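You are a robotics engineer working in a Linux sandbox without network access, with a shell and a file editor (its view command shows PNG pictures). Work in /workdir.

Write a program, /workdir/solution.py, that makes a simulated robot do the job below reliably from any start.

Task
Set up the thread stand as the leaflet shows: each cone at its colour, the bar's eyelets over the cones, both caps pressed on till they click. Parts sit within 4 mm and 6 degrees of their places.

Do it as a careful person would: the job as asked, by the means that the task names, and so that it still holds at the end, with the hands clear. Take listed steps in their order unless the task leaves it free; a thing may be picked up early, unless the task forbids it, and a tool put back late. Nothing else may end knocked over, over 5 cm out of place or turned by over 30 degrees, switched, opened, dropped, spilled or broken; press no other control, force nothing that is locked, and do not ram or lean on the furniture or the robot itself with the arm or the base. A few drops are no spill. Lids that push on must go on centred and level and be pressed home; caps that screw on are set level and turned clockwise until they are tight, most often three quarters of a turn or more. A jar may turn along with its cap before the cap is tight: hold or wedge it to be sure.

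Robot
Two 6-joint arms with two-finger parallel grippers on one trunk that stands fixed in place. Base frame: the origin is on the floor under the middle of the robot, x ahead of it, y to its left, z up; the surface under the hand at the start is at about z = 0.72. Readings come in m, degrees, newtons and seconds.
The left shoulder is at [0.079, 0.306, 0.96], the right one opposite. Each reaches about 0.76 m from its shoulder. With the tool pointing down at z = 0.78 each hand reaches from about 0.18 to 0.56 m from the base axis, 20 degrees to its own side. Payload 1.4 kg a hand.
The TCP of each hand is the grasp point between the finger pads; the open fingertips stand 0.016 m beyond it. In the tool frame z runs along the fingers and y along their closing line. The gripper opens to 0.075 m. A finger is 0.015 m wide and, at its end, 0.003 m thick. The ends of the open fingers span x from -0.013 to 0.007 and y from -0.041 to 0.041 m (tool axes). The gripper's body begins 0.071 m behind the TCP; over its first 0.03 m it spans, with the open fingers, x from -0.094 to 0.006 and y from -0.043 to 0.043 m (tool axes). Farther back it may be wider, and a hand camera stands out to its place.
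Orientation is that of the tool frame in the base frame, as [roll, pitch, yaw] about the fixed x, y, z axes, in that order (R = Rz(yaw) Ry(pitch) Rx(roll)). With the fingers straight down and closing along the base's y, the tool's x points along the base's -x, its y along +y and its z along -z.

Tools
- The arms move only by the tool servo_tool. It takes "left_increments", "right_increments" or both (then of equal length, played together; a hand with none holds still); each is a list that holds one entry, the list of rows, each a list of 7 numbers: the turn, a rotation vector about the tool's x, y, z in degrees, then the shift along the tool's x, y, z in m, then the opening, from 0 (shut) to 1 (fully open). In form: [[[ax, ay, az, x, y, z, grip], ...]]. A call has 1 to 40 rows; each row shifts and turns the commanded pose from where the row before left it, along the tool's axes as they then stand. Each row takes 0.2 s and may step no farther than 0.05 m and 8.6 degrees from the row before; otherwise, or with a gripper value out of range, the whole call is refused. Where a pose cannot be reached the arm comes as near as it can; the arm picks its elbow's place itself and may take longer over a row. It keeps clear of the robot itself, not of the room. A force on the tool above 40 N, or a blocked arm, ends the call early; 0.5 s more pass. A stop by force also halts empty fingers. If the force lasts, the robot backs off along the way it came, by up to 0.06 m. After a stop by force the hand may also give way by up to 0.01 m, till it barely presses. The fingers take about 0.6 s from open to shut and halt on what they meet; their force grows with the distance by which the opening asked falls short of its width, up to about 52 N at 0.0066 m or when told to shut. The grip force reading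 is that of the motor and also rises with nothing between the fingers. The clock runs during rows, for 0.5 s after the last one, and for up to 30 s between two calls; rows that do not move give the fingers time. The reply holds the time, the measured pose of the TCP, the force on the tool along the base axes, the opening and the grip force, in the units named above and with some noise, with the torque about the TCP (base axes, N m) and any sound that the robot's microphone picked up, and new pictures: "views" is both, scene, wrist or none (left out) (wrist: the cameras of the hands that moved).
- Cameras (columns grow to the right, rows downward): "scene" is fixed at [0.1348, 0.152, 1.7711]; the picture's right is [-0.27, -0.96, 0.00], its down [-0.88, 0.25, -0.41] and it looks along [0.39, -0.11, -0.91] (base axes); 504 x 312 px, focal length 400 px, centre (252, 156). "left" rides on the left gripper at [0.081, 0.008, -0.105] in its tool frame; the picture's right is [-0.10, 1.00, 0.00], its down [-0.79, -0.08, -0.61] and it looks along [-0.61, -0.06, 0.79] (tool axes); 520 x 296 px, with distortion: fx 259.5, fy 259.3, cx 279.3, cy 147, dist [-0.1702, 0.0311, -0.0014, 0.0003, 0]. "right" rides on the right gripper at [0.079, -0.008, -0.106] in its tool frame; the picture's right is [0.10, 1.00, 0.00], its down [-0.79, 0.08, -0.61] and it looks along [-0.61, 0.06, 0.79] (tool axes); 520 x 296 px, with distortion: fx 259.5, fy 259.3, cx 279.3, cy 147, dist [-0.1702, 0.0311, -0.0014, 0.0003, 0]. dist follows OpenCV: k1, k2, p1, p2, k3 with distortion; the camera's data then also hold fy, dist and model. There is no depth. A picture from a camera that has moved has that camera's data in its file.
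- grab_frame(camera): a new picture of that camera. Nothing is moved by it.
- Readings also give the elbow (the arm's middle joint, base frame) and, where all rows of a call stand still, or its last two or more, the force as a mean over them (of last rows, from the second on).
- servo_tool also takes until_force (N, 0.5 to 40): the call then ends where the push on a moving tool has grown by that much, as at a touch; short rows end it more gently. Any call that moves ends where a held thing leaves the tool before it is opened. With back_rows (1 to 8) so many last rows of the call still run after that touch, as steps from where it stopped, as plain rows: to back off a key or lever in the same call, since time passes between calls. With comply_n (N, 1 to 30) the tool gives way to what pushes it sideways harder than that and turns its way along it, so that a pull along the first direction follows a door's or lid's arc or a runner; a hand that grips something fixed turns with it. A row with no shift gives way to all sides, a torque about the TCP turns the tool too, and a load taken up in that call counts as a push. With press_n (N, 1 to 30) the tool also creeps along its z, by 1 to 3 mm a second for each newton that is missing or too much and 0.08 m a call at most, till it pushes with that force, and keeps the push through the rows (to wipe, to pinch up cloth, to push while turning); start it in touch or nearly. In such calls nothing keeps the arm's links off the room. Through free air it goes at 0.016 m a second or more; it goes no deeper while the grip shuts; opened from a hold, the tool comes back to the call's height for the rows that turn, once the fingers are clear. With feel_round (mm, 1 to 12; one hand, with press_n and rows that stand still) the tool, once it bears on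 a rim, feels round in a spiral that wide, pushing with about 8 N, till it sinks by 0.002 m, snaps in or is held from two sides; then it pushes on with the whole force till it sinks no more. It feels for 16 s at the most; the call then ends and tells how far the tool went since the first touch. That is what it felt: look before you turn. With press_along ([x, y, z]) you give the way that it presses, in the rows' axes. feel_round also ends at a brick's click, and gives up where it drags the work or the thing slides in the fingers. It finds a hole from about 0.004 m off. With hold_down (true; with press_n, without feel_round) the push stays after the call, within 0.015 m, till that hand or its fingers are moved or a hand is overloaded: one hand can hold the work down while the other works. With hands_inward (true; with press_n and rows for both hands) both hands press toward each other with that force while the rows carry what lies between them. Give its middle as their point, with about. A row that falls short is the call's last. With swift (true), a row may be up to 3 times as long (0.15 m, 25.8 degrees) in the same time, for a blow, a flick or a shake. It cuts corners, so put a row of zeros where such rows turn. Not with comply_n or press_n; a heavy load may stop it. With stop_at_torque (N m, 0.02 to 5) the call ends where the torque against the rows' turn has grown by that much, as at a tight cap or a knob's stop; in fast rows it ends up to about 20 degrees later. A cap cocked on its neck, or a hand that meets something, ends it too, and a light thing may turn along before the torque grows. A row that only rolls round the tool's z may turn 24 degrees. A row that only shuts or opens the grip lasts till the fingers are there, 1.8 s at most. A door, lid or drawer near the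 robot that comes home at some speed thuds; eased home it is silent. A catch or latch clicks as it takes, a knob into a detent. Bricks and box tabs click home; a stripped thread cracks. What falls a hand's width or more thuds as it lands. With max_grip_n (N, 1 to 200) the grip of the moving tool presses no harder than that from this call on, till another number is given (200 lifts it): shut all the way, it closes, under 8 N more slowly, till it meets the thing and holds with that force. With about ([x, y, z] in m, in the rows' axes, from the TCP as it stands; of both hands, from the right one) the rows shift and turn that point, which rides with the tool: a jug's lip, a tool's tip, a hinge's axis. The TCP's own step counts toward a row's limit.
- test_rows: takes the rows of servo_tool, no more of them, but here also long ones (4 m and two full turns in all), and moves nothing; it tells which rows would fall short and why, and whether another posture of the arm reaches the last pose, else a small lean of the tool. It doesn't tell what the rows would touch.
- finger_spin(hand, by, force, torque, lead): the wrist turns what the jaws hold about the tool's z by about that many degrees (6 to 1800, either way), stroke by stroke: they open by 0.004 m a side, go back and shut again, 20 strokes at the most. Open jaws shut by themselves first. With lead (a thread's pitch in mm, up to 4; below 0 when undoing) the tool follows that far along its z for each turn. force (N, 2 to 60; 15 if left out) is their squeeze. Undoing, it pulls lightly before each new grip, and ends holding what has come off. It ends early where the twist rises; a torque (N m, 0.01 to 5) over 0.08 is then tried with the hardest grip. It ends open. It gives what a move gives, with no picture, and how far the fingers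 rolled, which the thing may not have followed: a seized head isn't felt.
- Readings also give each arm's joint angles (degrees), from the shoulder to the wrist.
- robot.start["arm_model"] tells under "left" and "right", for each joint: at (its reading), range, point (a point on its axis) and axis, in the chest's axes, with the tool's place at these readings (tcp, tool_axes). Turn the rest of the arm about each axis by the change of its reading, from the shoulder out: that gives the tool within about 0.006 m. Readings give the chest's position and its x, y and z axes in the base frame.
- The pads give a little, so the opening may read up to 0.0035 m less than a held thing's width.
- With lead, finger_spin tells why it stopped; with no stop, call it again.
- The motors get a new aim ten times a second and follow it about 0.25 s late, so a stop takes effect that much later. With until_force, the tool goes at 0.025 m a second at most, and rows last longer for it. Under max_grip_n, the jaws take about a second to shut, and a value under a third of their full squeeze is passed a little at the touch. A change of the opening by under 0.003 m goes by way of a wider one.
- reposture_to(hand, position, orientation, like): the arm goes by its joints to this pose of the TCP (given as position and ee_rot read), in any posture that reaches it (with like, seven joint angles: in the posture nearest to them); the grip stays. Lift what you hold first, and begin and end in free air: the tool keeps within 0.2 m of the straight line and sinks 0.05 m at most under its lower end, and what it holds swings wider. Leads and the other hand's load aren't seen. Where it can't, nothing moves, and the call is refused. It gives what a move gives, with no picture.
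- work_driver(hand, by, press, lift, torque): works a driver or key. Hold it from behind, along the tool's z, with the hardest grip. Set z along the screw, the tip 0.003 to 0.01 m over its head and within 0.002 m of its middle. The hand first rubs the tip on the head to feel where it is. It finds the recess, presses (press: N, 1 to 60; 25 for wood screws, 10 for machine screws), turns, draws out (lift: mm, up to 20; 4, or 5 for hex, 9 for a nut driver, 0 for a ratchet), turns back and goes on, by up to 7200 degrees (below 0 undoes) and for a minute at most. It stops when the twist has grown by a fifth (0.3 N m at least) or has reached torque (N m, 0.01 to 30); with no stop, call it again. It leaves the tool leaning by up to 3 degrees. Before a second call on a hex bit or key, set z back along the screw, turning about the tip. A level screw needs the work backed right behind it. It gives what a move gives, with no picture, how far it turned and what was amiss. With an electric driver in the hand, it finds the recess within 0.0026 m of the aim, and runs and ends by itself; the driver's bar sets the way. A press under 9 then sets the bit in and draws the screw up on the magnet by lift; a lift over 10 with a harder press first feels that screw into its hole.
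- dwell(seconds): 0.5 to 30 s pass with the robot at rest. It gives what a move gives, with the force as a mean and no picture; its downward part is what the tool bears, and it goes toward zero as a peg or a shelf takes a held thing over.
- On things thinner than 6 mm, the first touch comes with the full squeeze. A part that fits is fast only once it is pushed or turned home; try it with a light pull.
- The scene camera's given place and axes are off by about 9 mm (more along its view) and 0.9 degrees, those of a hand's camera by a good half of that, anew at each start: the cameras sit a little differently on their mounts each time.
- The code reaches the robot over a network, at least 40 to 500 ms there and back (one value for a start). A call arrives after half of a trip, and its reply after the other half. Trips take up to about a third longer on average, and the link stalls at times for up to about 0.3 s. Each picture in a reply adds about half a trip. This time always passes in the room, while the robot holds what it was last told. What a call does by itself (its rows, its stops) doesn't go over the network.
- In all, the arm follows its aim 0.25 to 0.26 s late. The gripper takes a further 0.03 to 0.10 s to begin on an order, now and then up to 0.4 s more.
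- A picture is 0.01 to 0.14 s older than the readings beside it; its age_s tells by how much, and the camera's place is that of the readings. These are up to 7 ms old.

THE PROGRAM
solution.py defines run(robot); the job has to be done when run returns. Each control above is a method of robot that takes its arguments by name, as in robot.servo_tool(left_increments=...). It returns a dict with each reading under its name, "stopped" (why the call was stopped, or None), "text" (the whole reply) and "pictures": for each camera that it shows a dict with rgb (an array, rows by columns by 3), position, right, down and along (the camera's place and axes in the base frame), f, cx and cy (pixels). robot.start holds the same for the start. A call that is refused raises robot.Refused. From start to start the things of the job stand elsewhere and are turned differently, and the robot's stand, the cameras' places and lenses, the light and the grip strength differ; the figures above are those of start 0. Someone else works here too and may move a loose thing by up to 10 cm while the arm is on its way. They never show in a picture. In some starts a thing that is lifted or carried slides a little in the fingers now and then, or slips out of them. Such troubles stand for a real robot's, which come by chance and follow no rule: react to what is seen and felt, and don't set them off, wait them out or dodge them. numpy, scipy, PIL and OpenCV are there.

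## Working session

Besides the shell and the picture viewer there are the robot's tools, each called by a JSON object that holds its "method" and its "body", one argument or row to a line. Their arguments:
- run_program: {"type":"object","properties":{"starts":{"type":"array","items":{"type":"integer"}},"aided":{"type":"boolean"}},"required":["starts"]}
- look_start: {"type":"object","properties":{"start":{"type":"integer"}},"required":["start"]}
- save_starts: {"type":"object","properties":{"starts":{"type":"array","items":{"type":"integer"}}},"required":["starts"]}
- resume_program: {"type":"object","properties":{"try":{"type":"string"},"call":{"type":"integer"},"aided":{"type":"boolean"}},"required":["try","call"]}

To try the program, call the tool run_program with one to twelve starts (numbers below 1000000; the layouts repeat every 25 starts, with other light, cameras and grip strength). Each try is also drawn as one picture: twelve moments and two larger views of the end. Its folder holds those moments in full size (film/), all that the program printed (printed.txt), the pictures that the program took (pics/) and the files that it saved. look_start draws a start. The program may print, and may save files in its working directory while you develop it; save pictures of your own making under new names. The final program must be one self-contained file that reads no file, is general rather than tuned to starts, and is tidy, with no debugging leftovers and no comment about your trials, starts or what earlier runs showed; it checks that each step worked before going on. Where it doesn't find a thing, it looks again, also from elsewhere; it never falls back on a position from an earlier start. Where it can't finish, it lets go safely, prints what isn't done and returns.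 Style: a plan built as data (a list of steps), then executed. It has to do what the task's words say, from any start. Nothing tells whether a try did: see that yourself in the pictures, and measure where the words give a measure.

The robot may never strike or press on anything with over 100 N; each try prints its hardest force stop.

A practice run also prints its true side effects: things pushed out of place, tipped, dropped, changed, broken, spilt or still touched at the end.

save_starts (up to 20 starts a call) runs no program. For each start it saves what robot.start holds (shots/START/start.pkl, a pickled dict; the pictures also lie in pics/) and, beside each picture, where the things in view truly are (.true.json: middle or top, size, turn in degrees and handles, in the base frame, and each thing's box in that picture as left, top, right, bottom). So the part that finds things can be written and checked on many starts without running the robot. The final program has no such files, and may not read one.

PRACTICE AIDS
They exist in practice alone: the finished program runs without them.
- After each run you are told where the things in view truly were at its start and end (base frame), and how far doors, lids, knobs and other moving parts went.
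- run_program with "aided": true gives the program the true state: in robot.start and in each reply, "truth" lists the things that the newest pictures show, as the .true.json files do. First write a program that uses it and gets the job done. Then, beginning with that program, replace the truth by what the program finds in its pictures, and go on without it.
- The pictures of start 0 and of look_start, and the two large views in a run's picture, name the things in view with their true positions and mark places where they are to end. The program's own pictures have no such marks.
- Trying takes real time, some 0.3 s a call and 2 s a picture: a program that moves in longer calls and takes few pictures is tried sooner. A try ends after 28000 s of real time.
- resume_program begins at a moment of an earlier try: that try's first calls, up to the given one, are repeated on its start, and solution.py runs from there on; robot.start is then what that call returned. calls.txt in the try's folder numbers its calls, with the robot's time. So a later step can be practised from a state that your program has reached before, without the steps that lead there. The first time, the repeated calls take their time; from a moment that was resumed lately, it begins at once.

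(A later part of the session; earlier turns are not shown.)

```bash
cd /workdir; cat src/e_scene.py src/f_move.py
```

```text
# ---------------------------------------------------------------- the scene, kept up by looking

WANTED = {'pad': 4, 'holder': 4, **{cone: 1 for cone in CONES}, 'rack': 1, 'bar': 1, 'cap': 2}
FIXTURES = ('leaflet', 'walls')
OBLONG = {'bar': 360, 'rack': 180, 'stocked rack': 180}
MODEL_DOUBT = spread(0.2, 0.08)


def on_table(kind, mm):
    """The doubt about a thing that stands on the table, within so many mm."""
    return spread(np.array([mm, mm, 0.15]), np.array([0.1, 0.1, mm / 2 if kind in OBLONG else 0]))


class Scene:
    def __init__(self, start):
        self.belief = Belief()
        self.arms = [Arm(side, start, self.belief) for side in ('right', 'left')]
        self.base = None
        self.things = []
        self.threads = np.zeros((len(SPINDLES), len(THREADS)))
        for arm in self.arms:
            self.find_fingers(arm, Picture(start['pictures'][arm.side]))

    def add(self, kind, parent, local, doubt):
        self.things.append(self.belief.add(Thing(kind, parent, local), doubt))
        return self.things[-1]

    def remove(self, thing):
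        for child in [other for other in self.things if other.parent is thing]:
            self.remove(child)
        self.things.remove(thing)
        self.belief.remove(thing)

    def loose(self, kind):
        return [thing for thing in self.things
                if thing.kind == kind and thing.seat is None and not isinstance(thing.parent, Arm)]

    def lacking(self):
        return [kind for kind, count in WANTED.items() if sum(thing.kind == kind for thing in self.things) < count]

    def other(self, arm):
        return self.arms[arm is self.arms[0]]

    def take(self, origin, member, fit, gate=25):
        """Feeds a fit to the filter unless it is too far from what is expected."""
        soften = np.linalg.inv(np.eye(6) + fit.weight @ MODEL_DOUBT)
        if self.belief.surprise(origin, member, fit.pose, soften @ fit.weight) > gate:
            return False
        self.belief.absorb(origin, member, fit.pose, soften @ fit.weight, soften @ fit.pull)
        return True

    def find_fingers(self, arm, picture):
        """The fingers' outline tells where the camera sits on the hand."""
        doubt = self.belief.doubt_between(arm.camera, arm)
        fit = picture.search(fingers_shape(arm.opening), inverse(arm.camera.local), doubt, draws=4000, tries=6)
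        arm.knows_camera = fit.score > 0.7 and self.take(arm.camera, arm, fit)

    def blockers(self, camera, shape=None, pose=None, without=None):
        """What may hide a shape at this pose in the camera's frame."""
        back, found = inverse(camera.pose), []
        for thing in self.things:
            if thing is not without:
                found.append((thing.shape, back @ thing.pose, 1.5 * MM))
        other = self.other(camera.parent)
        found.append((hand_shape(round(other.opening, 3)), back @ other.pose, 2 * MM))
        if shape is None:
            return found
        middle = apply(pose, shape.middle)

        def in_line(blocker, at, _):
            centre = apply(at, blocker.middle)
            share = np.clip(centre @ middle / (middle @ middle), 0, 1)
            return norm(centre - share * middle) < blocker.size + shape.size

        return [blocker for blocker in found if in_line(*blocker)]

    def in_sight(self, arm, eye, points):
        """Which of the points the arm's camera would see from there."""
        back = shift(-eye) @ arm.camera.pose
        return Picture.unblocked(points - eye, [(shape, back @ pose, 0) for shape, pose, _ in self.blockers(arm.camera)])

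    def track(self, picture, camera, thing):
        """Fits one known thing. True if it is there, False if it isn't, None if the picture can't tell."""
        pose, doubt = inverse(camera.pose) @ thing.pose, self.belief.doubt_between(camera, thing)
        middle = apply(pose, thing.shape.middle)
        if middle[2] + thing.shape.size < 0.02 or norm(middle) > 0.62:
            return None
        blockers = self.blockers(camera, thing.shape, pose, thing)
        points, _, normals = picture.outline(thing.shape, pose, blockers)
        if len(points) < 14:
            return None
        slopes = picture.slopes(pose, points, normals)
        blur = np.sqrt(((slopes @ doubt) * slopes).sum(1).mean())
        share = len(points) / len(thing.shape.edges(place_of(inverse(pose)))[0])
        if blur > 2.5 and share < 0.3:
            return None
        if blur > 1.6:
            fit = picture.search(thing.shape, pose, doubt, blockers, draws=int(min(40000, 300 + 40 * blur ** 2)),
                                 tries=3 if blur < 8 else 10)
        else:
            fit = picture.fit(thing.shape, pose, doubt, blockers, slack=2.5 * blur)
        self.note(thing, fit, blur, share)
        if fit.score > (0.55 if blur < 2.5 else 0.62) and fit.count >= 12 and self.take(camera, thing, fit):
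            return True
        return False if share > 0.55 else None

    def note(self, *args):
        pass

    def see(self, arm, data, hunt=()):
        """Takes in one picture; looks for more things of the kinds to hunt. Returns track's verdicts."""
        picture, camera = Picture(data), arm.camera
        if not arm.knows_camera:
            self.find_fingers(arm, picture)
        picture.mask_gripper(inverse(camera.local), arm.opening)
        if self.base is None and not self.find_base(picture, camera):
            return {}
        known = [thing for thing in self.things if thing.kind not in FIXTURES]
        known.sort(key=lambda thing: (thing is not self.base, thing.parent is None))
        verdicts = {thing: self.track(picture, camera, thing) for thing in known}
        for thing, verdict in verdicts.items():
            if verdict:
                thing.sightings, thing.misses = thing.sightings + 1, 0
                self.belief.loosen(thing, spread(np.array([0.05, 0.05, 0.0]), 0) * (thing is not self.base))
            elif verdict is False and any(verdicts.values()):
                thing.misses += 1
                if thing.parent is None and thing is not self.base and thing.misses > min(1, thing.sightings - 1):
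                    self.remove(thing)
        if any(verdicts.values()) and self.find_tint(picture, camera, self.base.pose):
            if verdicts[self.base]:
                self.read_labels(picture, camera)
            for kind in WANTED:
                if kind in self.lacking() or (kind in hunt and kind not in OBLONG):
                    verdicts.update(dict.fromkeys(self.find(picture, camera, kind), True))
        return verdicts

    def find_tint(self, picture, camera, base):
        """The table's colour in this picture, against which other colours are told."""
        grid = np.mgrid[-0.17:0.27:0.015, -0.47:0.38:0.015, 0:1].reshape(3, -1).T
        grid = grid[(grid[:, 0] < -0.06) | (np.abs(grid[:, 1]) > 0.23)]
        rows, columns, ok = picture.cells(picture.pixels(apply(inverse(camera.pose) @ base, grid)))
        features = picture.features()[rows[ok], columns[ok]]
        features = features[features[:, 2] > np.percentile(features[:, 2], 70) - 0.12] if len(features) else features
        if len(features) >= 20:
            picture.tint = np.median(features, 0)
        return picture.tint is not None

    def find_base(self, picture, camera):
        guess = shift((0.5, 0.02, TABLE))
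        if not self.find_tint(picture, camera, guess):
            return False
        base = self.add('base', None, guess, spread(np.array([55, 55, 0.05]), np.array([0.02, 0.02, 3])))
        expected, doubt = inverse(camera.pose) @ guess, self.belief.doubt_between(camera, base)
        steps = np.random.default_rng(1).multivariate_normal(np.zeros(6), doubt, 60000, method='eigh')
        poses = expected @ from_twist(steps)
        colour, share = picture.colour_scores(base.shape, poses)
        poses = poses[np.argsort(-colour * (share > 0.4))[:1500]]
        order = np.argsort(-picture.edge_scores(base.shape, poses[0], poses, 9))
        fits = [picture.search(base.shape, expected, doubt, start=pose, within=doubt / 80, tries=2)
                for pose in poses[order[:8]]]
        fit = max(fits, key=lambda fit: (fit.score - 0.35) * fit.count)
        if fit.score < 0.66 or fit.count < 150 or not self.take(camera, base, fit):
            self.remove(base)
            return False
        self.base = base
        self.add('leaflet', base, LEAFLET, spread(0, 0))
        self.add('walls', base, np.eye(4), spread(0, 0))
        return True

    def read_labels(self, picture, camera):
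        """Gathers votes on which colour each spindle's label has."""
        points = apply(inverse(camera.pose) @ self.base.pose, self.base.shape.probes[1][1])
        rows, columns, ok = picture.cells(picture.pixels(points))
        ok &= picture.unblocked(points, self.blockers(camera, without=self.base))
        for i, colour in enumerate(THREADS):
            self.threads[:, i] += (picture.colour_map(colour)[rows, columns] * ok).reshape(len(SPINDLES), -1).sum(1)

    def label_cones(self):
        """The cone that belongs on each spindle."""
        order = max(itertools.permutations(range(len(THREADS))),
                    key=lambda order: self.threads[range(len(order)), order].sum())
        return [CONES[i] for i in order]

    def free_spots(self, step, rim, gap):
        """Places on the table, this far inside its rim and this far from all things."""
        low, high = TABLE_TOP[0] + rim, TABLE_TOP[1] - rim
        spots = apply(self.base.pose, np.mgrid[low[0]:high[0]:step, low[1]:high[1]:step, 0:1].reshape(3, -1).T)
        return spots[self.distance(spots + 5 * MM * UP, within=2 * gap) > gap]

    def find(self, picture, camera, kind):
        """Looks over the table for things of this kind that aren't known yet."""
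        most, kind = WANTED[kind] + 3, 'stocked rack' if kind == 'rack' else kind
        shape, back, found = SHAPES[kind], inverse(camera.pose), []
        spots = self.free_spots(5 * MM, 0, 6 * MM)
        spots = spots[norm(spots - place_of(camera.pose), axis=1) < 0.58]
        poses = shift(spots) @ turn(Z, bearing(spots - place_of(camera.pose)))
        if kind in OBLONG:
            colour, points = shape.probes[0]
            rows, columns, ok = picture.cells(picture.pixels(apply(back @ poses, points.mean(0))))
            poses = poses[picture.colour_map(colour)[rows, columns] * ok > 0.5]
            poses = (shift(place_of(poses))[:, None] @ turn(Z, np.arange(0, OBLONG[kind], 4) * DEG)).reshape(-1, 4, 4)
        colour, share = picture.colour_scores(shape, back @ poses)
        poses = poses[(colour > 0.65) & (share > 0.5)]
        colour, share = picture.colour_scores(shape, back @ poses, self.blockers(camera))
        poses = poses[(colour > 0.65) & (share > 0.5)]
        scores = np.zeros(len(poses))
        tiles = np.c_[place_of(poses)[:, :2] // 0.08, heading(poses) // (20 * DEG) * (kind in OBLONG)]
        for tile in np.unique(tiles, axis=0):
            inside = np.flatnonzero((tiles == tile).all(1))
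            scores[inside] = picture.edge_scores(shape, back @ poses[inside[len(inside) // 2]], back @ poses[inside], 5)
        for _ in range(most):
            if not len(scores) or scores.max() < 0.12:
                break
            pose = poses[scores.argmax()]
            thing = self.confirm(picture, camera, kind, pose)
            found += [thing] if thing else []
            near = norm(place_of(poses) - place_of(pose), axis=1) < (0.03 if thing else 0.012)
            if kind in OBLONG:
                near = bool(thing) | (near & (np.abs(wrapped(heading(poses) - heading(pose))) < 10 * DEG))
            scores[near] = -1
        return found

    def confirm(self, picture, camera, kind, pose):
        """Adds a thing near this pose if its outline and its colour are both there."""
        thing = self.add(kind, None, pose, on_table(kind, 6))
        expected = inverse(camera.pose) @ pose
        blockers = self.blockers(camera, thing.shape, expected, thing)
        fit = picture.search(thing.shape, expected, self.belief.doubt_between(camera, thing), blockers, draws=400)
        colour, share = picture.colour_scores(thing.shape, fit.pose, blockers)
        whole = len(thing.shape.edges(place_of(inverse(fit.pose)))[0])
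        self.note(thing, fit, -colour, fit.count / whole)
        apart = self.distance(apply(camera.pose @ fit.pose, thing.shape.probes[0][1]), [thing]).min() > 0
        if fit.score > 0.68 and fit.count > 0.55 * whole and colour > 0.65 and apart and self.take(camera, thing, fit):
            thing.sightings = 1
            if kind == 'stocked rack':
                self.stock(thing)
            return thing
        self.remove(thing)
        return None

    def stock(self, rack):
        """Enters the masts that a rack just found still holds."""
        rack.kind = 'rack'
        for seat in RACK_SEATS:
            self.add('mast', rack, shift(np.array(seat) * MM), spread(0.7, np.array([1, 1, 0])))

    def distance(self, points, ignore=(), within=0.06):
        """How far each point lies from all things; no more than within is told."""
        flat = points.reshape(-1, 3)
        least = np.full(len(flat), within)
        for thing in self.things:
            if thing not in ignore and not isinstance(thing.parent, Arm):
                local = apply(inverse(thing.pose), flat)
                near = ((local > thing.shape.low - within) & (local < thing.shape.high + within)).all(1)
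                if near.any():
                    least[near] = np.minimum(least[near], thing.shape.distance(local[near]))
        return least.reshape(points.shape[:-1])

    def clearance(self, arm, q, opening, ignore=(), load=None, alone=False):
        """The least gap round the arm at these joints, with the load's points in its hand; alone, the other arm rests."""
        frames = arm.true_frames(q)
        balls, radii = arm_balls(frames, opening)
        gaps = np.minimum(self.distance(balls, ignore) - radii, np.where(radii > 0, balls[..., 2] - radii - TABLE + 2 * MM, 1))
        own, other = arm_balls(frames)[0], arm_balls(self.other(arm).rest if alone else self.other(arm).frames)
        apart = norm(own[:, :, None] - other[0], axis=3) - other[1][:, None] - other[1]
        least = np.minimum(gaps.min(1), apart.min((1, 2)) - 0.035)
        if load is not None:
            least = np.minimum(least, self.distance(apply(frames[:, 6], load), ignore).min(1))
        return least


def arm_balls(frames, opening=None):
    """Middles and radii of balls that fill the hand and the forearm; a few coarse ones if no opening is told."""
    hand = COARSE_HAND if opening is None else hand_balls(round(opening, 3))
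    elbow, wrist = frames[..., 2:3, :3, 3], frames[..., 3:4, :3, 3]
    forearm = wrist + (elbow - wrist) * np.linspace(0, 1, 5)[:, None]
    return np.concatenate([apply(frames[..., 6, :, :], hand[:, :3]), forearm], -2), np.r_[hand[:, 3], [0.04] * 5]


# ---------------------------------------------------------------- moving

STIFFNESS = np.array([80.0, 80, 80, 10, 10, 10])
WIDEST = 0.075
WEIGHTS = {**dict.fromkeys(CONES, 0.55), 'mast': 0.5, 'bar': 0.5}


class Mishap(Exception):
    """A step didn't go as planned."""


def raised(pose, height):
    return shift(np.multiply.outer(height, UP)) @ pose


def eased(count):
    return (1 - np.cos(np.arange(1, count + 1) * np.pi / count)) / 2


def blended(a, b, shares):
    """Poses on the straight way from a to b."""
    return a @ from_twist(np.outer(shares, to_twist(inverse(a) @ b)))


def torques_for(q, point, force):
    """The joint torques for an upward force at a point of the tool frame."""
    frames = forward(q)
    push = force * frames[6, 2, :3]
    return jacobian(frames).T @ np.r_[push, np.cross(point, push)]


def sag(arm, q):
    """How far the weight of the held part bends the joints."""
    if arm.held is None:
        return 0
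    return torques_for(q, apply(arm.held.local, arm.held.shape.middle), WEIGHTS.get(arm.held.kind, 0)) / STIFFNESS


class Mover:
    """Moves the arms by their joints, leading each joint by what its friction holds back."""

    def __init__(self, robot, scene):
        self.robot, self.scene = robot, scene
        self.reply = robot.start
        self.unseen = None

    def play(self, arm, commands, snap=False, **options):
        """Sends the joints through these commands, with a picture at the end if asked. Returns why it stopped early."""
        path = [arm.command]
        for command in commands:
            step = to_twist(inverse(forward(path[-1])[6]) @ forward(command)[6])
            count = int(max(norm(step[:3]) / 0.045, norm(step[3:]) / (7.5 * DEG))) + 1
            path += list(np.linspace(path[-1], command, count + 1)[1:])
        poses = forward(np.array(path))[:, 6]
        steps = [to_twist(step) for step in inverse(poses[:-1]) @ poses[1:]]
        rows = [[*map(float, step[3:] / DEG), *map(float, step[:3]), float(arm.grip)] for step in steps]
        for first in range(0, len(rows), 40):
            options['views'] = 'wrist' if snap and first + 40 >= len(rows) else 'none'
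            self.reply = self.robot.servo_tool(**{arm.side + '_increments': [rows[first:first + 40]]}, **options)
            self.unseen = arm if options['views'] == 'wrist' and not self.reply['stopped'] else None
            sent, stopped = path[first + 1:first + 41], self.reply['stopped']
            if not stopped and 'out of reach' in self.reply['text']:
                self.anchor(arm)
                stopped = 'a place is out of reach'
            arm.follow(self.reply, [] if stopped else sent)
            arm.command = arm.q.copy() if stopped else sent[-1]
            if stopped:
                return stopped
        return None

    def anchor(self, arm):
        """Makes the pose that the arm has its commanded one."""
        position, orientation, like = (self.reply[f'{arm.side}_{name}'] for name in ('position', 'ee_rot', 'joint angles'))
        self.unseen = None
        with contextlib.suppress(self.robot.Refused):
            self.reply = self.robot.reposture_to(hand=arm.side, position=position, orientation=orientation, like=like)

    def look(self, arm, hunt=()):
        """Takes in the picture that the last move ended with, or else a new one."""
        if self.unseen is not arm:
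            self.play(arm, [arm.command], snap=True)
        self.unseen = None
        return self.scene.see(arm, self.reply['pictures'][arm.side], hunt)

    def set_grip(self, arm, opening, **options):
        arm.grip = float(np.clip(opening / WIDEST, 0, 1))
        self.play(arm, [arm.command] * 2, **options)

    def trace(self, arm, path, free, snap):
        """Follows a path of joint readings that begins where the arm is; in free air it learns the joints' lag."""
        lead, slack, last, commands = np.clip(arm.command - arm.q - sag(arm, arm.q), *(1.5 * arm.lead)), arm.slack, arm.q, []
        for q in path:
            lead = np.where(q > last, np.minimum(lead + 30 * (q - last), np.maximum(lead, arm.lead[1])),
                            np.maximum(lead + 30 * (q - last), np.minimum(lead, arm.lead[0])))
            slack, last = np.clip(slack + (q - last) / (0.04 * DEG), -1, 1), q
            commands.append(q + lead + sag(arm, q) + (slack - arm.slack) * PLAY)
        last_stretch = path[-1] - np.array([arm.q] + list(path))[-12:]
        stopped = self.play(arm, commands + commands[-1:], snap)
        if free and not stopped:
            for side, way in enumerate((-1, 1)):
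                steady = (np.diff(way * last_stretch, axis=0) < 1e-6).all(0) & (way * last_stretch[0] > 2 * DEG)
                arm.lead[side] += 0.15 * steady * np.clip(arm.command - arm.q - sag(arm, arm.q) - arm.lead[side], -DEG, DEG)
        return stopped

    def glide(self, arm, *goals, pace=6 * MM, free=False, snap=False):
        """Takes the fingers along straight lines through the goals."""
        poses, here = [], arm.pose
        for goal in goals:
            step = to_twist(inverse(here) @ goal)
            count = int(max(norm(step[:3]) / pace, norm(step[3:]) / (pace * 4))) + 3
            poses, here = poses + list(blended(here, goal, eased(count))), goal
        path, room = arm.joints_for(np.array(poses), arm.slack)
        if room.min() < -9 * DEG:
            raise Mishap('a place is out of reach')
        return self.trace(arm, path, free, snap)

    def nudge(self, arm, points, wanted):
        """Brings points that ride with the hand over their places, by the wrist's light joints alone."""
        slopes = jacobian(arm.frames)[:, 3:]
        local = apply(inverse(arm.pose), points)
        moves = np.array([(arm.pose[:3, :3] @ (slopes[:3] + np.cross(slopes[3:].T, p).T))[:2] for p in local])
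        moves = moves.reshape(-1, 3)
        cost = np.diag([0.03, 0.03, 0.03 if len(points) > 1 else 1]) ** 2
        step = np.r_[0, 0, 0, np.linalg.solve(moves.T @ moves + cost, moves.T @ (wanted - points)[:, :2].ravel())]
        way = np.sign(step)
        lead = way * np.maximum(np.abs(np.where(way > 0, arm.lead[1], arm.lead[0])) * 0.9, way * (arm.command - arm.q))
        command = np.where(np.abs(step) > 0.07 * DEG, arm.q + step + lead + (way - arm.slack) * PLAY, arm.command)
        self.play(arm, [(arm.command + 2 * command) / 3, command, command])

    def bear(self, arm, point, force, rows=5):
        """Presses straight down at a point with so many newtons; 0 takes the push off again."""
        torques = torques_for(arm.q, apply(inverse(arm.pose), point), -1)
        command = arm.q + force * torques / STIFFNESS + FRICTION * np.tanh(20 * torques) * (force > 0)
        return self.play(arm, list(np.linspace(arm.command, command, rows + 1)[1:]) + [command])

    def route(self, arm, goal, opening, ignore=()):
        """Joint readings to pass through on a way to the goal that keeps clear of everything."""
        load = None if arm.held is None else apply(arm.held.local, arm.held.shape.hull)
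        ends = np.array([arm.q, goal])
        poses = arm.true_frames(ends)[:, 6]
        end_gaps = self.scene.clearance(arm, ends, opening, ignore, load)
        vias = []
        for end, pose in zip(ends, poses):
            inward = (place_of(arm.root) - place_of(pose)) * (1, 1, 0)
            moves = [up * UP + back * inward / norm(inward)
                     for up in (0, 0.03, 0.06, 0.1, 0.15) for back in (0, 0.05, 0.1, 0.17)]
            q, room = arm.joints_for(shift(moves[1:]) @ pose)
            vias.append([tuple(end)] + [tuple(via) for via in q[room > 0]])

        @functools.cache
        def tip(q):
            return place_of(arm.true_frames(np.array(q))[6])

        @functools.cache
        def spare(a, b):
            q = np.linspace(a, b, int(max(norm(tip(a) - tip(b)) / 0.012, np.abs(np.subtract(a, b)).max() / 0.08)) + 2)
            away = norm(place_of(arm.true_frames(q)[:, 6:]) - place_of(poses), axis=2)
            need = np.minimum((end_gaps - MM + 0.25 * away).min(1), 0.016)
            return (self.scene.clearance(arm, q, opening, ignore, load) - need).min()

        ways = [(tuple(arm.q), a, b, tuple(goal)) for a in vias[0] for b in vias[1]]
        ways.sort(key=lambda way: sum(norm(tip(a) - tip(b)) + 0.02 for a, b in zip(way, way[1:]) if a != b))
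        for allowance in (0, 5 * MM, 10 * MM):
            for way in ways:
                if all(spare(way[i], way[i + 1]) > -allowance for i in (0, 2, 1)):
                    return [np.array(b) for a, b in zip(way, way[1:]) if a != b]
        raise Mishap('there is no free way')

    def travel(self, arm, goal, opening=None, ignore=(), snap=True):
        """Goes to a pose round whatever is in the way."""
        q, room = arm.joints_for(goal, arm.slack)
        if room < -6 * DEG:
            raise Mishap('a place is out of reach')
        if self.scene.base is None:
            way = [q]
        else:
            way = self.route(arm, q, max(arm.opening, opening or 0), ignore)
        if opening is not None:
            arm.grip = opening / WIDEST
        path = [arm.q]
        for via in way:
            step = to_twist(inverse(forward(path[-1])[6]) @ forward(via)[6])
            count = int(max(norm(step[:3]) / 0.028, norm(step[3:]) / (4.7 * DEG))) + 3
            path += list(path[-1] + np.outer(eased(count), via - path[-1])) + [via]
        stopped = self.trace(arm, path[1:] or path, True, snap)
        if stopped:
            raise Mishap(stopped)
```

```bash
cd /workdir; cat src/g_plan.py; cat harness.py
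```

```text
# ---------------------------------------------------------------- choosing how to hold a part

# In mm: the point of the part that is gripped, where that lies in the tool frame, the width there, and how much
# lower and higher the fingers may stand. A round part has no azimuth.
Grip = namedtuple('Grip', 'point tool width leeway azimuth force')
Choice = namedtuple('Choice', 'score arm grip hold pick put')

FINGERTIP = (1, 0, 11)
GRIPS = {
    'pad': [Grip((0, 0, 7.8), FINGERTIP, 51, (3, 0.9), None, 30)],
    'holder': [Grip((0, 0, 17), (0, 0, 9), 27, (3.5, 2.5), None, 30)],
    **{cone: [Grip((0, 0, 60), (-3, 0, 2), 40, (4, 4), None, 35)] for cone in CONES},
    'mast': [Grip((0, 0, height), (-2, 0, 4), 13.5, (4, 4), None, 200) for height in (148, 128)],
    'bar': [Grip((-31, y, 7.6), FINGERTIP, 3, (3, 1), 0, 200) for y in (-37.5, 37.5)]
    + [Grip((0, 0, 8.5), FINGERTIP, 22, (3, 1.5), azimuth, 200) for azimuth in (90, -90)],
    'cap': [Grip((0, 0, 10), FINGERTIP, 19, (1.5, 1.5), None, 200)],
}
TILTS = np.arange(10, 81, 5) * DEG
SWERVES = np.array([0, 8, -8, 16, -16, 28, -28, 42, -42, 60, -60]) * DEG
BACK_OFF = 0.05


def hold_for(grip, tilt):
    """The tool's pose in the part's frame."""
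    return shift(np.array(grip.point) * MM) @ pointing((grip.azimuth or 0) * DEG, tilt) @ shift(-np.array(grip.tool) * MM)


def upright(pose):
    return shift(place_of(pose)) @ turn(Z, heading(pose))


def backed_off(tool, distance=BACK_OFF):
    """The pose from which the fingers come in."""
    way = UP - tool[..., :3, 2]
    return shift(distance * way / norm(way, axis=-1, keepdims=True)) @ tool


def gape(grip):
    """How wide the fingers open to take a part."""
    return min(WIDEST, (grip.width + 20) * MM)


def rate_holds(scene, arm, grip, poses, rise, ignore, opening):
    """For each pose of a part and each tilt: how good the best stance of the arm is, and the part's pose then."""
    poses = poses[:, None, None]
    if grip.azimuth is None:
        swerves = SWERVES[:, None]
        poses = shift(place_of(poses)) @ turn(Z, bearing(place_of(poses) - place_of(arm.root)) + swerves)
    else:
        swerves = np.zeros((1, 1))
    tools = poses @ hold_for(grip, TILTS)
    q, room = arm.joints_for(np.stack([tools, raised(tools, rise / 2), raised(tools, rise), backed_off(tools)], -3))
    room, gap = room.min(-1), np.full(room.shape[:-1], -1.0)
    able = room > 0
    if able.any():
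        gap[able] = scene.clearance(arm, q[able].reshape(-1, 6), opening, ignore, alone=True).reshape(-1, 4).min(1)
    across = np.maximum(-np.sign(arm.root[1, 3]) * q[..., 0, 0] - 35 * DEG, 0)
    score = np.minimum(gap / 0.012, 1) + 0.4 * np.minimum(room / (15 * DEG), 1) - 0.25 * np.abs(swerves) - 5 * across ** 2
    score = np.where(able & (gap > 1.5 * MM), score, -9.0)
    best = score.argmax(1)
    rows = np.arange(len(best))[:, None]
    return score.max(1), poses[rows, best, 0]


def tilt_cost(kind):
    return 0.3 * np.abs(TILTS - (50 if kind == 'mast' else 25) * DEG)


def lift_height(kind):
    return 0.05 if kind == 'mast' else 0.03


def rate_picks(scene, arm, grip, thing):
    scores, poses = rate_holds(scene, arm, grip, upright(thing.pose)[None], lift_height(thing.kind), [thing], gape(grip))
    return scores[0], poses[0]


def rate_seat(scene, arm, grip, seat, entry, ignore):
    scores, poses = rate_holds(scene, arm, grip, raised(seat, 8 * MM)[None], entry + 7 * MM, ignore, (grip.width + 10) * MM)
    return scores[0], raised(poses[0], -8 * MM)


def direct_choice(scene, things, seat, entry):
    """The best way to take one of the things straight to the seat, and the thing; or None."""
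    best, kind = None, things[0].kind
    for arm, grip in itertools.product(scene.arms, GRIPS[kind]):
        put_scores, puts = rate_seat(scene, arm, grip, seat, entry, things)
        for thing in things if put_scores.max() > -9 else ():
            pick_scores, picks = rate_picks(scene, arm, grip, thing)
            scores = pick_scores + put_scores - tilt_cost(kind) - 0.002 * abs(grip.point[2] - 148) * (kind == 'mast')
            i = scores.argmax()
            if scores[i] > -3 and (best is None or scores[i] > best[0].score):
                best = Choice(scores[i], arm, grip, hold_for(grip, TILTS[i]), picks[i], puts[i]), thing
    return best


def relay_choice(scene, things, seat, entry):
    """A way to put one of the things down at a spot from which it can be taken to the seat."""
    best, kind = None, things[0].kind
    shape = SHAPES[kind]
    spots = scene.free_spots(0.04, 0.035, 0.02 + min(shape.size, 0.026))
    yaws = np.arange(0, 360, 30) if kind in OBLONG else np.zeros(1)
    spots = (shift(spots)[:, None] @ turn(Z, yaws * DEG)).reshape(-1, 4, 4)
    hulls = apply(spots, shape.hull)
    inside = apply(inverse(scene.base.pose), hulls)[..., :2]
    fits = ((inside > TABLE_TOP[0] + 0.012) & (inside < TABLE_TOP[1] - 0.012)).all((1, 2))
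    spots = spots[fits & (scene.distance(hulls, things[:1] * (len(things) == 1)).min(1) > 0.018)]
    spots = spots[np.random.default_rng(2).permutation(len(spots))[:40]]
    if not len(spots):
        return None
    onward, spot_ratings = np.full(len(spots), -9.0), {}
    ways = list(itertools.product(scene.arms, GRIPS[kind]))
    for arm, grip in ways:
        spot_ratings[arm, grip] = rate_holds(scene, arm, grip, spots, 0.03, things[:1] * (len(things) == 1), gape(grip))
        scores = spot_ratings[arm, grip][0] + rate_seat(scene, arm, grip, seat, entry, things)[0] - tilt_cost(kind)
        onward = np.maximum(onward, scores.max(1))
    for (arm, grip), thing in itertools.product(ways, things):
        put_scores, puts = spot_ratings[arm, grip]
        pick_scores, picks = rate_picks(scene, arm, grip, thing)
        scores = pick_scores + put_scores - tilt_cost(kind) + onward[:, None] + 0.3 * (grip.width > 5)
        spot, i = np.unravel_index(scores.argmax(), scores.shape)
        if scores[spot, i] > 0 and (best is None or scores[spot, i] > best[0].score):
            best = Choice(scores[spot, i], arm, grip, hold_for(grip, TILTS[i]), picks[i], puts[spot, i]), thing
    return best



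def viewpoint(scene, arm, points, worth):
    """The pose from which the arm's camera sees the points best; worth rates a view's azimuth, dip and distance."""
    target = points.mean(0)
    swerve, dip, distance = (a.ravel() for a in np.meshgrid(
        np.arange(-90, 91, 10) * DEG, np.arange(15, 76, 10) * DEG, (0.22, 0.27, 0.33, 0.4, 0.48)))
    azimuth = bearing(target - place_of(arm.root)) + swerve
    eyes = target - distance[:, None] * pointing(azimuth, np.pi / 2 - dip)[:, :3, 2]
    tools = shift(eyes) @ pointing(azimuth, 70 * DEG - dip) @ shift(-place_of(arm.camera.local))
    q, room = arm.joints_for(tools)
    values = worth(azimuth, dip, distance) * (1 - 0.1 * np.abs(swerve)) * (room > 6 * DEG)
    best, best_value = None, 0
    for i in np.argsort(-values):
        if values[i] <= best_value:
            break
        if scene.clearance(arm, q[i:i + 1], WIDEST)[0] > 0.025:
            value = values[i] * scene.in_sight(arm, eyes[i], points).mean()
            if value > best_value:
                best, best_value = tools[i], value
    return best

# ======== development harness (not part of the final program)
import pickle, os, sys, time, traceback, glob
np.set_printoptions(suppress=True, linewidth=170, precision=2)
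class _Log:
    def __init__(s, robot): s.r = robot; s.start = robot.start; s.Refused = robot.Refused; s.log = [('start', {}, robot.start)]
    def __getattr__(s, n):
        f = getattr(s.r, n)
        def g(**k):
            try: r = f(**k)
            except s.Refused as e: _say(None, 'REFUSED', n, e); raise
            s.log.append((n, k, r))
            if r.get('stopped'): _say(None, 'STOPPED', r['stopped'])
            for l in r['text'].split('\n'):
                if any(w in l.lower() for w in ('sound', 'click', 'thud', 'heard', 'fell short', 'microphone')): _say(None, 'TEXT', l)
            return r
        return g
class _P(pickle.Pickler):
    def persistent_id(s, o):
        if isinstance(o, _Log): return 'robot'
        if isinstance(o, type) and o.__name__ in globals() and globals()[o.__name__] is o: return 'class ' + o.__name__
class _U(pickle.Unpickler):
    def persistent_load(s, i): return _G['robot'] if i == 'robot' else globals()[i[6:]]
_G = dict(base=0, views=[], notes=[])
def _n(): return _G['base'] + len(_G['robot'].log) - 1
def _say(self, *w): print(_n(), *w, file=_G['out'], flush=True)
def _checkpoint(self):
    os.makedirs('ck', exist_ok=True); r = self.mover.reply; self.mover.reply = {k: v for k, v in r.items() if k != 'pictures'}
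    with open('ck/%d.pkl' % _n(), 'wb') as f: _P(f).dump(self)
    _say(None, 'CHECKPOINT t=%.0f real=%.0f' % (r['time'], time.time() - _G['t0']))
_see = Scene.see
def _see2(self, arm, data, *a, **k):
    _G['notes'] = []; v = _see(self, arm, data, *a, **k)
    _G['views'].append(dict(n=_n(), side=arm.side, data=data, camera=arm.camera.pose.copy(), mount=arm.camera.local.copy(), opening=arm.opening, notes=_G['notes'],
        things=[(t.kind, t.pose.copy(), v.get(t), isinstance(t.parent, Arm), t.seat is not None) for t in self.things]))
    bad = [n for n in _G['notes'] if n[3] >= 0 and n[5] in [id(t) for t, x in v.items() if x is False]]
    if bad: _say(None, '   misses', [n[:5] for n in bad])
    return v
Scene.see = _see2; Job.say = _say; Job.checkpoint = _checkpoint
Scene.note = lambda s, t, f, b, sh: _G['notes'].append((t.kind, round(float(f.score), 2), f.count, round(float(b), 1), round(sh, 2), id(t)))
def _patch(job):
    for a in job.scene.arms:
        if not hasattr(a, 'rest'): a.rest = a.true_frames(REST * (np.sign(a.root[1, 3]), 1, 1, 1, 1, 1))
def run(robot):
    robot = _G['robot'] = _Log(robot); _G['out'] = open('out.txt', 'w'); _G['t0'] = time.time()
    try:
        if RESUME:
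            _G['base'] = RESUME[1]; job = _U(open('/workdir/runs/%s/ck/%d.pkl' % RESUME, 'rb')).load()
            _patch(job)
        else: job = Job(robot)
        job.work()
    except BaseException as e:
        traceback.print_exc(file=_G['out']); print('ENDED BY', repr(e)[:200])
    finally:
        pickle.dump([(n, k, {a: b for a, b in r.items() if a != 'pictures' or i == 0}) for i, (n, k, r) in enumerate(robot.log)], open('log.pkl', 'wb'))
        pickle.dump(_G['views'], open('views.pkl', 'wb')); _say(None, 'END real=%.0f' % (time.time() - _G['t0'])); _G['out'].close()
```

```bash
cd /workdir; cat src/h_job.py
```

```text
# ---------------------------------------------------------------- the job

# A step brings a part to its seat. Heights in mm, over what carries the part: of the seat, and of the tip or rim
# that the part has to pass. It is aimed to within so many mm.
Step = namedtuple('Step', 'part index height tip within')

PLAN = [
    [Step('pad', i, PLATE, SPINDLE_TOP, 1.8) for i in range(4)],
    [Step('holder', i, PLATE + PAD, SPINDLE_TOP, 1.5) for i in range(4)],
    [Step('cone', i, PLATE + PAD, SPINDLE_TOP, 3.0) for i in (3, 2, 1, 0)],
    [Step('mast', i, PLATE, SOCKET_TOP, 1.0) for i in (0, 1)],
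    [Step('bar', 0, SHOULDER, MAST_TOP, 1.8)],
    [Step('cap', i, SHOULDER + BAR, MAST_TOP, 1.4) for i in (0, 1)],
]

# Where the hands go to look round: x, y, z, azimuth and tilt.
VIEWS = {
    'right': [(0.36, -0.13, 0.97, 30, 0), (0.40, -0.04, 0.93, 25, 5), (0.46, -0.30, 0.92, 0, 10),
              (0.33, -0.33, 0.94, -25, 0), (0.33, -0.29, 0.97, 0, -5)],
    'left': [(0.36, 0.15, 0.99, -25, 0), (0.42, 0.15, 0.98, 25, 25), (0.42, 0.30, 0.99, 5, 20),
             (0.30, 0.33, 0.98, 20, 5), (0.31, 0.29, 1.02, 0, 0)],
}
MORE_VIEWS = {
    'right': [(0.52, -0.36, 0.90, -12, 25), (0.52, -0.28, 0.90, 8, 25), (0.40, -0.37, 0.90, 12, 0),
              (0.27, -0.2, 0.92, 0, -10), (0.30, -0.02, 0.95, 15, -10)],
    'left': [(0.48, 0.33, 0.98, -10, 20), (0.27, 0.2, 0.98, 0, -10), (0.38, 0.36, 0.98, -20, 0)],
}
HOVER = 5 * MM
PRESSES = (10, 16, 22, 28, 34)


def view_pose(view):
    return shift(view[:3]) @ pointing(view[3] * DEG, view[4] * DEG)


def entry(step):
    return (step.tip - step.height) * MM


def circle(middle, radius):
    angles = np.arange(8) * np.pi / 4
    return middle + radius * np.c_[np.cos(angles), np.sin(angles), 0 * angles]


class Job:
    def __init__(self, robot):
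        self.scene = Scene(robot.start)
        self.mover = Mover(robot, self.scene)
        self.seated = {}
        self.surveyed = False

    def say(self, *words):
        pass

    def checkpoint(self):
        pass

    # -------- looking round

    def park(self, arm):
        if norm(place_of(arm.pose) - place_of(arm.rest[6])) > 0.08:
            self.mover.travel(arm, arm.rest[6], snap=False)

    def tour(self, arm, views, enough=lambda: False):
        self.park(self.scene.other(arm))
        for view in views:
            if enough():
                return
            try:
                self.mover.travel(arm, view_pose(view), WIDEST)
            except Mishap:
                continue
            self.mover.look(arm, WANTED)
            self.say('view', view, self.scene.lacking())

    def survey(self):
        for arm in self.scene.arms:
            self.tour(arm, VIEWS[arm.side])
        self.search_on()
        self.surveyed = True

    def search_on(self):
        for arm in self.scene.arms:
            if self.scene.lacking():
                self.tour(arm, MORE_VIEWS[arm.side], lambda: not self.scene.lacking())

    # -------- seats

    def kind_for(self, step):
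        return self.scene.label_cones()[step.index] if step.part == 'cone' else step.part

    def carrier(self, step):
        """The thing that the part rides on, and the part's pose on it."""
        masts = [self.seated.get(('mast', i)) for i in range(2)]
        if step.part == 'cap':
            return masts[step.index], shift(step.height * MM * UP)
        if step.part == 'bar':
            a, b = (apply(inverse(self.scene.base.pose) @ mast.pose, step.tip * MM * UP) for mast in masts)
            return self.scene.base, shift((a + b) / 2 - entry(step) * UP) @ turn(Z, bearing(a - b) - np.pi / 2)
        x, y = (SOCKET_X, SOCKETS[step.index]) if step.part == 'mast' else (0, SPINDLES[step.index])
        return self.scene.base, shift(np.array([x, y, step.height]) * MM)

    def seat(self, step):
        carrier, local = self.carrier(step)
        return carrier.pose @ local

    def offsets(self, step, thing):
        """Where the part's openings are, from the tips that they have to meet."""
        holes = np.array([(0, y, 0) for y in (SOCKETS if step.part == 'bar' else (0,))]) * MM
        return apply(thing.pose, holes) - apply(self.seat(step), holes + entry(step) * UP)

    def tool_for(self, arm, step, offset):
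        """The tool's pose that holds the part upright, at this offset from the tips."""
        seat, thing = self.seat(step), arm.held
        goal = shift(apply(seat, entry(step) * UP) + offset)
        return goal @ turn(Z, heading(seat if step.part == 'bar' else thing.pose)) @ inverse(thing.local)

    # -------- taking and leaving

    def sight(self, arm, thing):
        """Looks at a part that is about to be taken; it may have been moved meanwhile."""
        if self.mover.look(arm).get(thing):
            return
        if thing in self.scene.things:
            self.scene.belief.loosen(thing, on_table(thing.kind, 5))
            if self.mover.look(arm).get(thing):
                return
        if thing in self.scene.things and thing.parent is None:
            self.scene.remove(thing)
        raise Mishap(f'the {thing.kind} is not where it was')

    def pick(self, thing, choice):
        arm, mover, belief, grip = choice.arm, self.mover, self.scene.belief, choice.grip
        yaw = heading(choice.pick) - (heading(thing.pose) if thing.kind in OBLONG else 0)

        def grasp():
            if thing.kind in OBLONG:
                return upright(thing.pose) @ turn(Z, yaw) @ choice.hold
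            return shift(place_of(thing.pose) + grip.point[2] * MM * (thing.pose[:3, 2] - UP)) @ turn(Z, yaw) @ choice.hold

        self.park(self.scene.other(arm))
        mover.travel(arm, backed_off(grasp()), gape(grip))
        self.sight(arm, thing)
        trim = np.zeros(3)
        for attempt in range(5):
            goal = shift(trim) @ grasp()
            mover.glide(arm, *[backed_off(goal, 0.015)] * (attempt > 0), goal, free=thing.kind != 'pad')
            off = place_of(arm.pose) - place_of(grasp())
            self.say('grasp off', off / MM)
            if norm(off[:2]) < 2.8 * MM and -grip.leeway[0] < off[2] / MM < grip.leeway[1]:
                break
            trim -= 0.6 * off
        if norm(off) > 6 * MM:
            mover.glide(arm, backed_off(arm.pose))
            raise Mishap(f'the fingers did not get round the {thing.kind}')
        mover.set_grip(arm, 0, max_grip_n=grip.force)
        self.say('opening', arm.opening / MM)
        if not self.gripping(arm, grip):
            mover.set_grip(arm, gape(grip))
            belief.loosen(thing, on_table(thing.kind, 4))
            mover.glide(arm, backed_off(arm.pose))
            raise Mishap(f'the fingers missed the {thing.kind}')
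        if thing.kind not in OBLONG:
            belief.spin(thing, yaw - heading(thing.pose))
        self.centre(arm, thing, grip)
        belief.attach(thing, arm)
        belief.loosen(thing, self.play_in_hand(grip, 0.3, 0.6))
        arm.held, arm.hold = thing, grip
        stopped = mover.glide(arm, raised(arm.pose, lift_height(thing.kind)))
        if stopped or not self.gripping(arm, grip):
            raise Mishap(f'the {thing.kind} has slipped')

    def centre(self, arm, thing, grip):
        """The closing fingers have drawn the part to their middle."""
        belief = self.scene.belief
        point = np.array(grip.point) * MM
        belief.loosen(thing, self.play_in_hand(grip, np.array([0.6, 3, 0.1]), np.array([1, 0.3, 2])))
        local = inverse(arm.pose) @ thing.pose
        across = local[1, :3]
        slope = np.r_[across, np.cross(point, across)]
        belief.absorb(arm, thing, shift((0, -apply(local, point)[1], 0)) @ local, np.outer(slope, slope) / (0.5 * MM) ** 2)

    @staticmethod
    def play_in_hand(grip, mm, degrees):
        """A doubt about a part's pose, given along and about the grip's own level axes."""
        carry = adjoint(shift(np.array(grip.point) * MM) @ turn(Z, (grip.azimuth or 0) * DEG))
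        return carry @ spread(mm, degrees * np.array([1, 1, grip.azimuth is not None])) @ carry.T

    @staticmethod
    def gripping(arm, grip):
        return max(grip.width - 7, 0.15 * grip.width) < arm.opening / MM < grip.width + 5

    def check_hold(self, arm):
        """Looks at the part in the hand, which may have slid or dropped out."""
        thing = arm.held
        for mm, degrees in ((0.15, 0.2), (2.5, 5), (6, 12)):
            self.scene.belief.loosen(thing, self.play_in_hand(arm.hold, mm * np.array([0.7, 0.1, 1]),
                                                              degrees * np.array([0.2, 1, 0.2])))
            verdict = self.mover.look(arm).get(thing)
            if not self.gripping(arm, arm.hold):
                break
            if verdict is not False:
                self.say('held', verdict, to_twist(inverse(hold_for(arm.hold, np.arccos(-arm.pose[2, 2]))) @ inverse(thing.local)) * UNITS)
                return
        raise Mishap(f'the {thing.kind} has slipped')

    def let_go(self, arm, parent):
        self.scene.belief.attach(arm.held, parent)
        arm.held = None
        self.mover.set_grip(arm, arm.opening + 0.012)
        self.mover.glide(arm, backed_off(arm.pose, 0.035), snap=True)

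    def lower(self, arm, goal):
        """Takes the held part down to a pose. Returns how far over it the part stays."""
        thing = arm.held
        for _ in range(3):
            before = place_of(thing.pose)[2]
            self.mover.glide(arm, goal @ inverse(thing.local))
            left = place_of(thing.pose)[2] - place_of(goal)[2]
            self.say('lower', (place_of(thing.pose) - place_of(goal)) / MM)
            if left < 3 * MM or before - place_of(thing.pose)[2] < 0.5 * MM:
                break
        return left

    def put_down(self, arm, spot):
        """Sets the held part down on the table."""
        thing = arm.held
        self.mover.travel(arm, raised(spot, 0.025) @ inverse(thing.local))
        self.check_hold(arm)
        self.lower(arm, raised(spot, -MM))
        self.let_go(arm, None)
        self.scene.belief.reset(thing, None, shift((*place_of(thing.pose)[:2], TABLE)) @ turn(Z, heading(thing.pose)),
                                on_table(thing.kind, 2))
        self.mover.look(arm)

    # -------- fitting a part

    def post_watch(self, arm, step):
        """Sends the other hand to where its camera sees the held part's lower end from the side."""
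        other, mouth = self.scene.other(arm), apply(self.seat(step), entry(step) * UP)
        points = np.concatenate([circle(mouth + height * UP, 0.015) for height in (-0.012, 0.002)])
        facing = heading(arm.held.pose)
        pose = viewpoint(self.scene, other, points, lambda azimuth, dip, distance:
                         (0.3 + np.abs(np.sin(azimuth - facing))) * np.sqrt(np.cos(dip)) / (distance + 0.1))
        if pose is None:
            return None
        self.mover.travel(other, pose, WIDEST)
        self.say('watch', place_of(pose), heading(pose) / DEG - 180, norm(place_of(other.camera.pose) - mouth), self.offsets(step, arm.held)[0] / MM)
        self.say('watch', self.mover.look(other).get(arm.held), self.offsets(step, arm.held)[0] / MM)
        return other

    def aim(self, arm, step, aside, watch):
        """Holds the part just over the tips, and aside of them as told."""
        for attempt in range(5):
            goal = self.tool_for(arm, step, aside + self.trim + HOVER * UP)
            low = self.offsets(step, arm.held)[:, 2].min() < HOVER + 6 * MM
            self.mover.glide(arm, *[raised(goal, 10 * MM)] * int(low), goal, pace=4 * MM, free=True)
            if watch:
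                self.mover.look(watch)
            off = self.offsets(step, arm.held) - aside - HOVER * UP
            self.trim -= 0.5 * off.mean(0)
            self.say('aim', off[0] / MM, '%.1f deg' % (lean(arm.held.pose) / DEG))
            if norm(off[:, :2], axis=1).max() < (step.within + 0.2 * attempt) * MM and off[:, 2].max() < 4 * MM:
                return

    def engage(self, arm, step, aside):
        """Goes down over the tips. True if the part has gone on."""
        reach = min(10 * MM, entry(step))
        for _ in range(2):
            self.mover.glide(arm, self.tool_for(arm, step, aside + self.trim - reach * UP), pace=2.5 * MM, snap=True)
            self.check_hold(arm)
            off = self.offsets(step, arm.held)
            self.say('engage', off[0] / MM)
            if off[:, 2].max() < -0.55 * reach:
                return True
            if norm(off[:, :2], axis=1).max() > 5 * MM:
                break
        return False

    def press_home(self, arm):
        """Presses the held part down, harder each time, till it clicks."""
        for force in PRESSES:
            stopped = self.mover.bear(arm, place_of(arm.held.pose), force)
            self.say('press', force, place_of(arm.held.pose) / MM, self.mover.reply[arm.side + '_wrist_force'])
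            clicked = 'click' in self.mover.reply['text']
            if clicked or stopped:
                break
        self.mover.bear(arm, place_of(arm.held.pose), 0)
        return clicked

    def fit(self, arm, step, put):
        thing, mover = arm.held, self.mover
        mover.travel(arm, raised(put, entry(step) + 0.018) @ inverse(thing.local))
        self.check_hold(arm)
        watch = self.post_watch(arm, step) if step.part == 'mast' else None
        self.checkpoint()
        turns, self.trim = np.arange(12) * 2.4, np.zeros(3)
        tries = np.r_[np.zeros((3, 3)), np.c_[np.cos(turns), np.sin(turns), 0 * turns] * np.linspace(1.2, 3.6, 12)[:, None] * MM]
        for aside in tries:
            self.aim(arm, step, aside, watch)
            if self.engage(arm, step, aside):
                break
        else:
            raise Mishap(f'the {thing.kind} does not go on')
        left = self.lower(arm, self.tool_for(arm, step, -(entry(step) + MM) * UP) @ thing.local)
        if step.part == 'cap':
            self.checkpoint()
            self.press_home(arm)
        elif left > 5 * MM:
            mover.bear(arm, place_of(thing.pose), 6)
            mover.bear(arm, place_of(thing.pose), 0)
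            self.say('pushed', self.offsets(step, thing)[0] / MM + entry(step) / MM * UP)
        carrier, local = self.carrier(step)
        self.let_go(arm, carrier)
        local = local if step.part == 'bar' else local @ turn(Z, heading(thing.local))
        self.scene.belief.reset(thing, carrier, local, spread(np.array([0.5, 0.5, 3]), np.array([0.7, 0.7, 0.3 * (step.part == 'bar')])))
        thing.seat = step
        self.seated[step.part, step.index] = thing
        verdict = mover.look(arm).get(thing)
        self.say('seated', verdict, to_twist(inverse(local) @ thing.local) * UNITS)

    # -------- the plan

    def choose(self, steps):
        """The first step that can be done straight away, else one whose part can be brought nearer."""
        for planner in (direct_choice, relay_choice):
            for step in steps:
                things = self.scene.loose(self.kind_for(step))
                found = things and planner(self.scene, things, upright(self.seat(step)), entry(step))
                if found:
                    return step, planner is direct_choice, *found
        raise Mishap('no part for this step is in sight and in reach')

    def advance(self, steps):
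        step, direct, choice, thing = self.choose(steps)
        self.say('==', step[:2], direct, choice.arm.side, choice.grip.point, 'score %.2f' % choice.score, 'tilt %.0f' % (np.arccos(-choice.hold[2, 2]) / DEG),
                 place_of(thing.pose), 'az %.0f %.0f' % (heading(choice.pick) / DEG, heading(choice.put) / DEG))
        self.pick(thing, choice)
        if direct:
            self.fit(choice.arm, step, choice.put)
        else:
            self.put_down(choice.arm, choice.put)

    def work(self):
        if not self.surveyed:
            self.survey()
        for stage in PLAN:
            while steps := [step for step in stage if (step.part, step.index) not in self.seated]:
                self.checkpoint()
                self.advance(steps)
        for arm in self.scene.arms:
            self.park(arm)


UNITS = np.array([1e3] * 3 + [1 / DEG] * 3)


def run(robot):
    Job(robot).work()
```

```bash
cd /workdir; tail -22 runs/014_start29/out.txt | cut -c1-220; cat rl.py; tail -8 runs/014_start29/calls.txt | cut -c1-200; ls runs/014_start29; cat runs/014_start29/printed.txt | tail -20
```

```text
168 CHECKPOINT t=563 real=818
168 == ('bar', 0) True right (-31, -37.5, 7.6) score 2.64 tilt 35 [ 0.42 -0.01  0.72] az 6 0
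171 grasp off [-0.68 -0.12  0.01]
172 opening 1.7
174 STOPPED stopped in row 10 (right hand): the held thing left the tool; the commanded pose is now the measured one
Traceback (most recent call last):
  File "solution.py", line 1866, in run
    job.work()
    ~~~~~~~~^^
  File "solution.py", line 1806, in work
    self.advance(steps)
    ~~~~~~~~~~~~^^^^^^^
  File "solution.py", line 1796, in advance
    self.fit(choice.arm, step, choice.put)
    ~~~~~~~~^^^^^^^^^^^^^^^^^^^^^^^^^^^^^^
  File "solution.py", line 1749, in fit
    mover.travel(arm, raised(put, entry(step) + 0.018) @ inverse(thing.local))
    ~~~~~~~~~~~~^^^^^^^^^^^^^^^^^^^^^^^^^^^^^^^^^^^^^^^^^^^^^^^^^^^^^^^^^^^^^^
  File "solution.py", line 1306, in travel
    raise Mishap(stopped)
<run_path>.Mishap: stopped in row 10 (right hand): the held thing left the tool; the commanded pose is now the measured one
174 END real=839
# rl.py RUN n... : readings of calls
import pickle,sys,glob,numpy as np
L=pickle.load(open(glob.glob(f'/workdir/runs/{sys.argv[1]}*/log.pkl')[0],'rb'))
first=int(open(glob.glob(f'/workdir/runs/{sys.argv[1]}*/out.txt')[0]).read().strip().split('\n')[-1].split()[0])-len(L)+1
known=('time','left_','right_','chest','left joints','right joints')
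for a in sys.argv[2:]:
    lo,*hi=a.split('-')
    for i in range(int(lo),int((hi or [lo])[0])+1):
        n,k,r=L[i-first]; s=[x[:-11] for x in k if x.endswith('_increments')][0]
        print(i,'t=%.1f'%r['time'],s,len(k[s+'_increments'][0]),'rows',{x:y for x,y in k.items() if 'incr' not in x},r[s+'_position'],r[s+'_joint angles'],'F',r.get(s+'_mean force',r[s+'_wrist_force']),'op',r[s+'_opening'],r[s+'_gripper_force'],[l for l in r['text'].split('\n') if not l.startswith(known)])
167 560.5 s servo_tool
168 563.1 s servo_tool
169 569.2 s servo_tool
170 573.6 s servo_tool
171 577.0 s servo_tool
172 578.3 s servo_tool
173 580.8 s servo_tool
174 583.5 s servo_tool
calls.txt
ck
film
film.png
log.pkl
out.txt
pics
printed.txt
solution.py
views.pkl
ENDED BY Mishap('stopped in row 10 (right hand): the held thing left the tool; the commanded pose is now the measured one')
```

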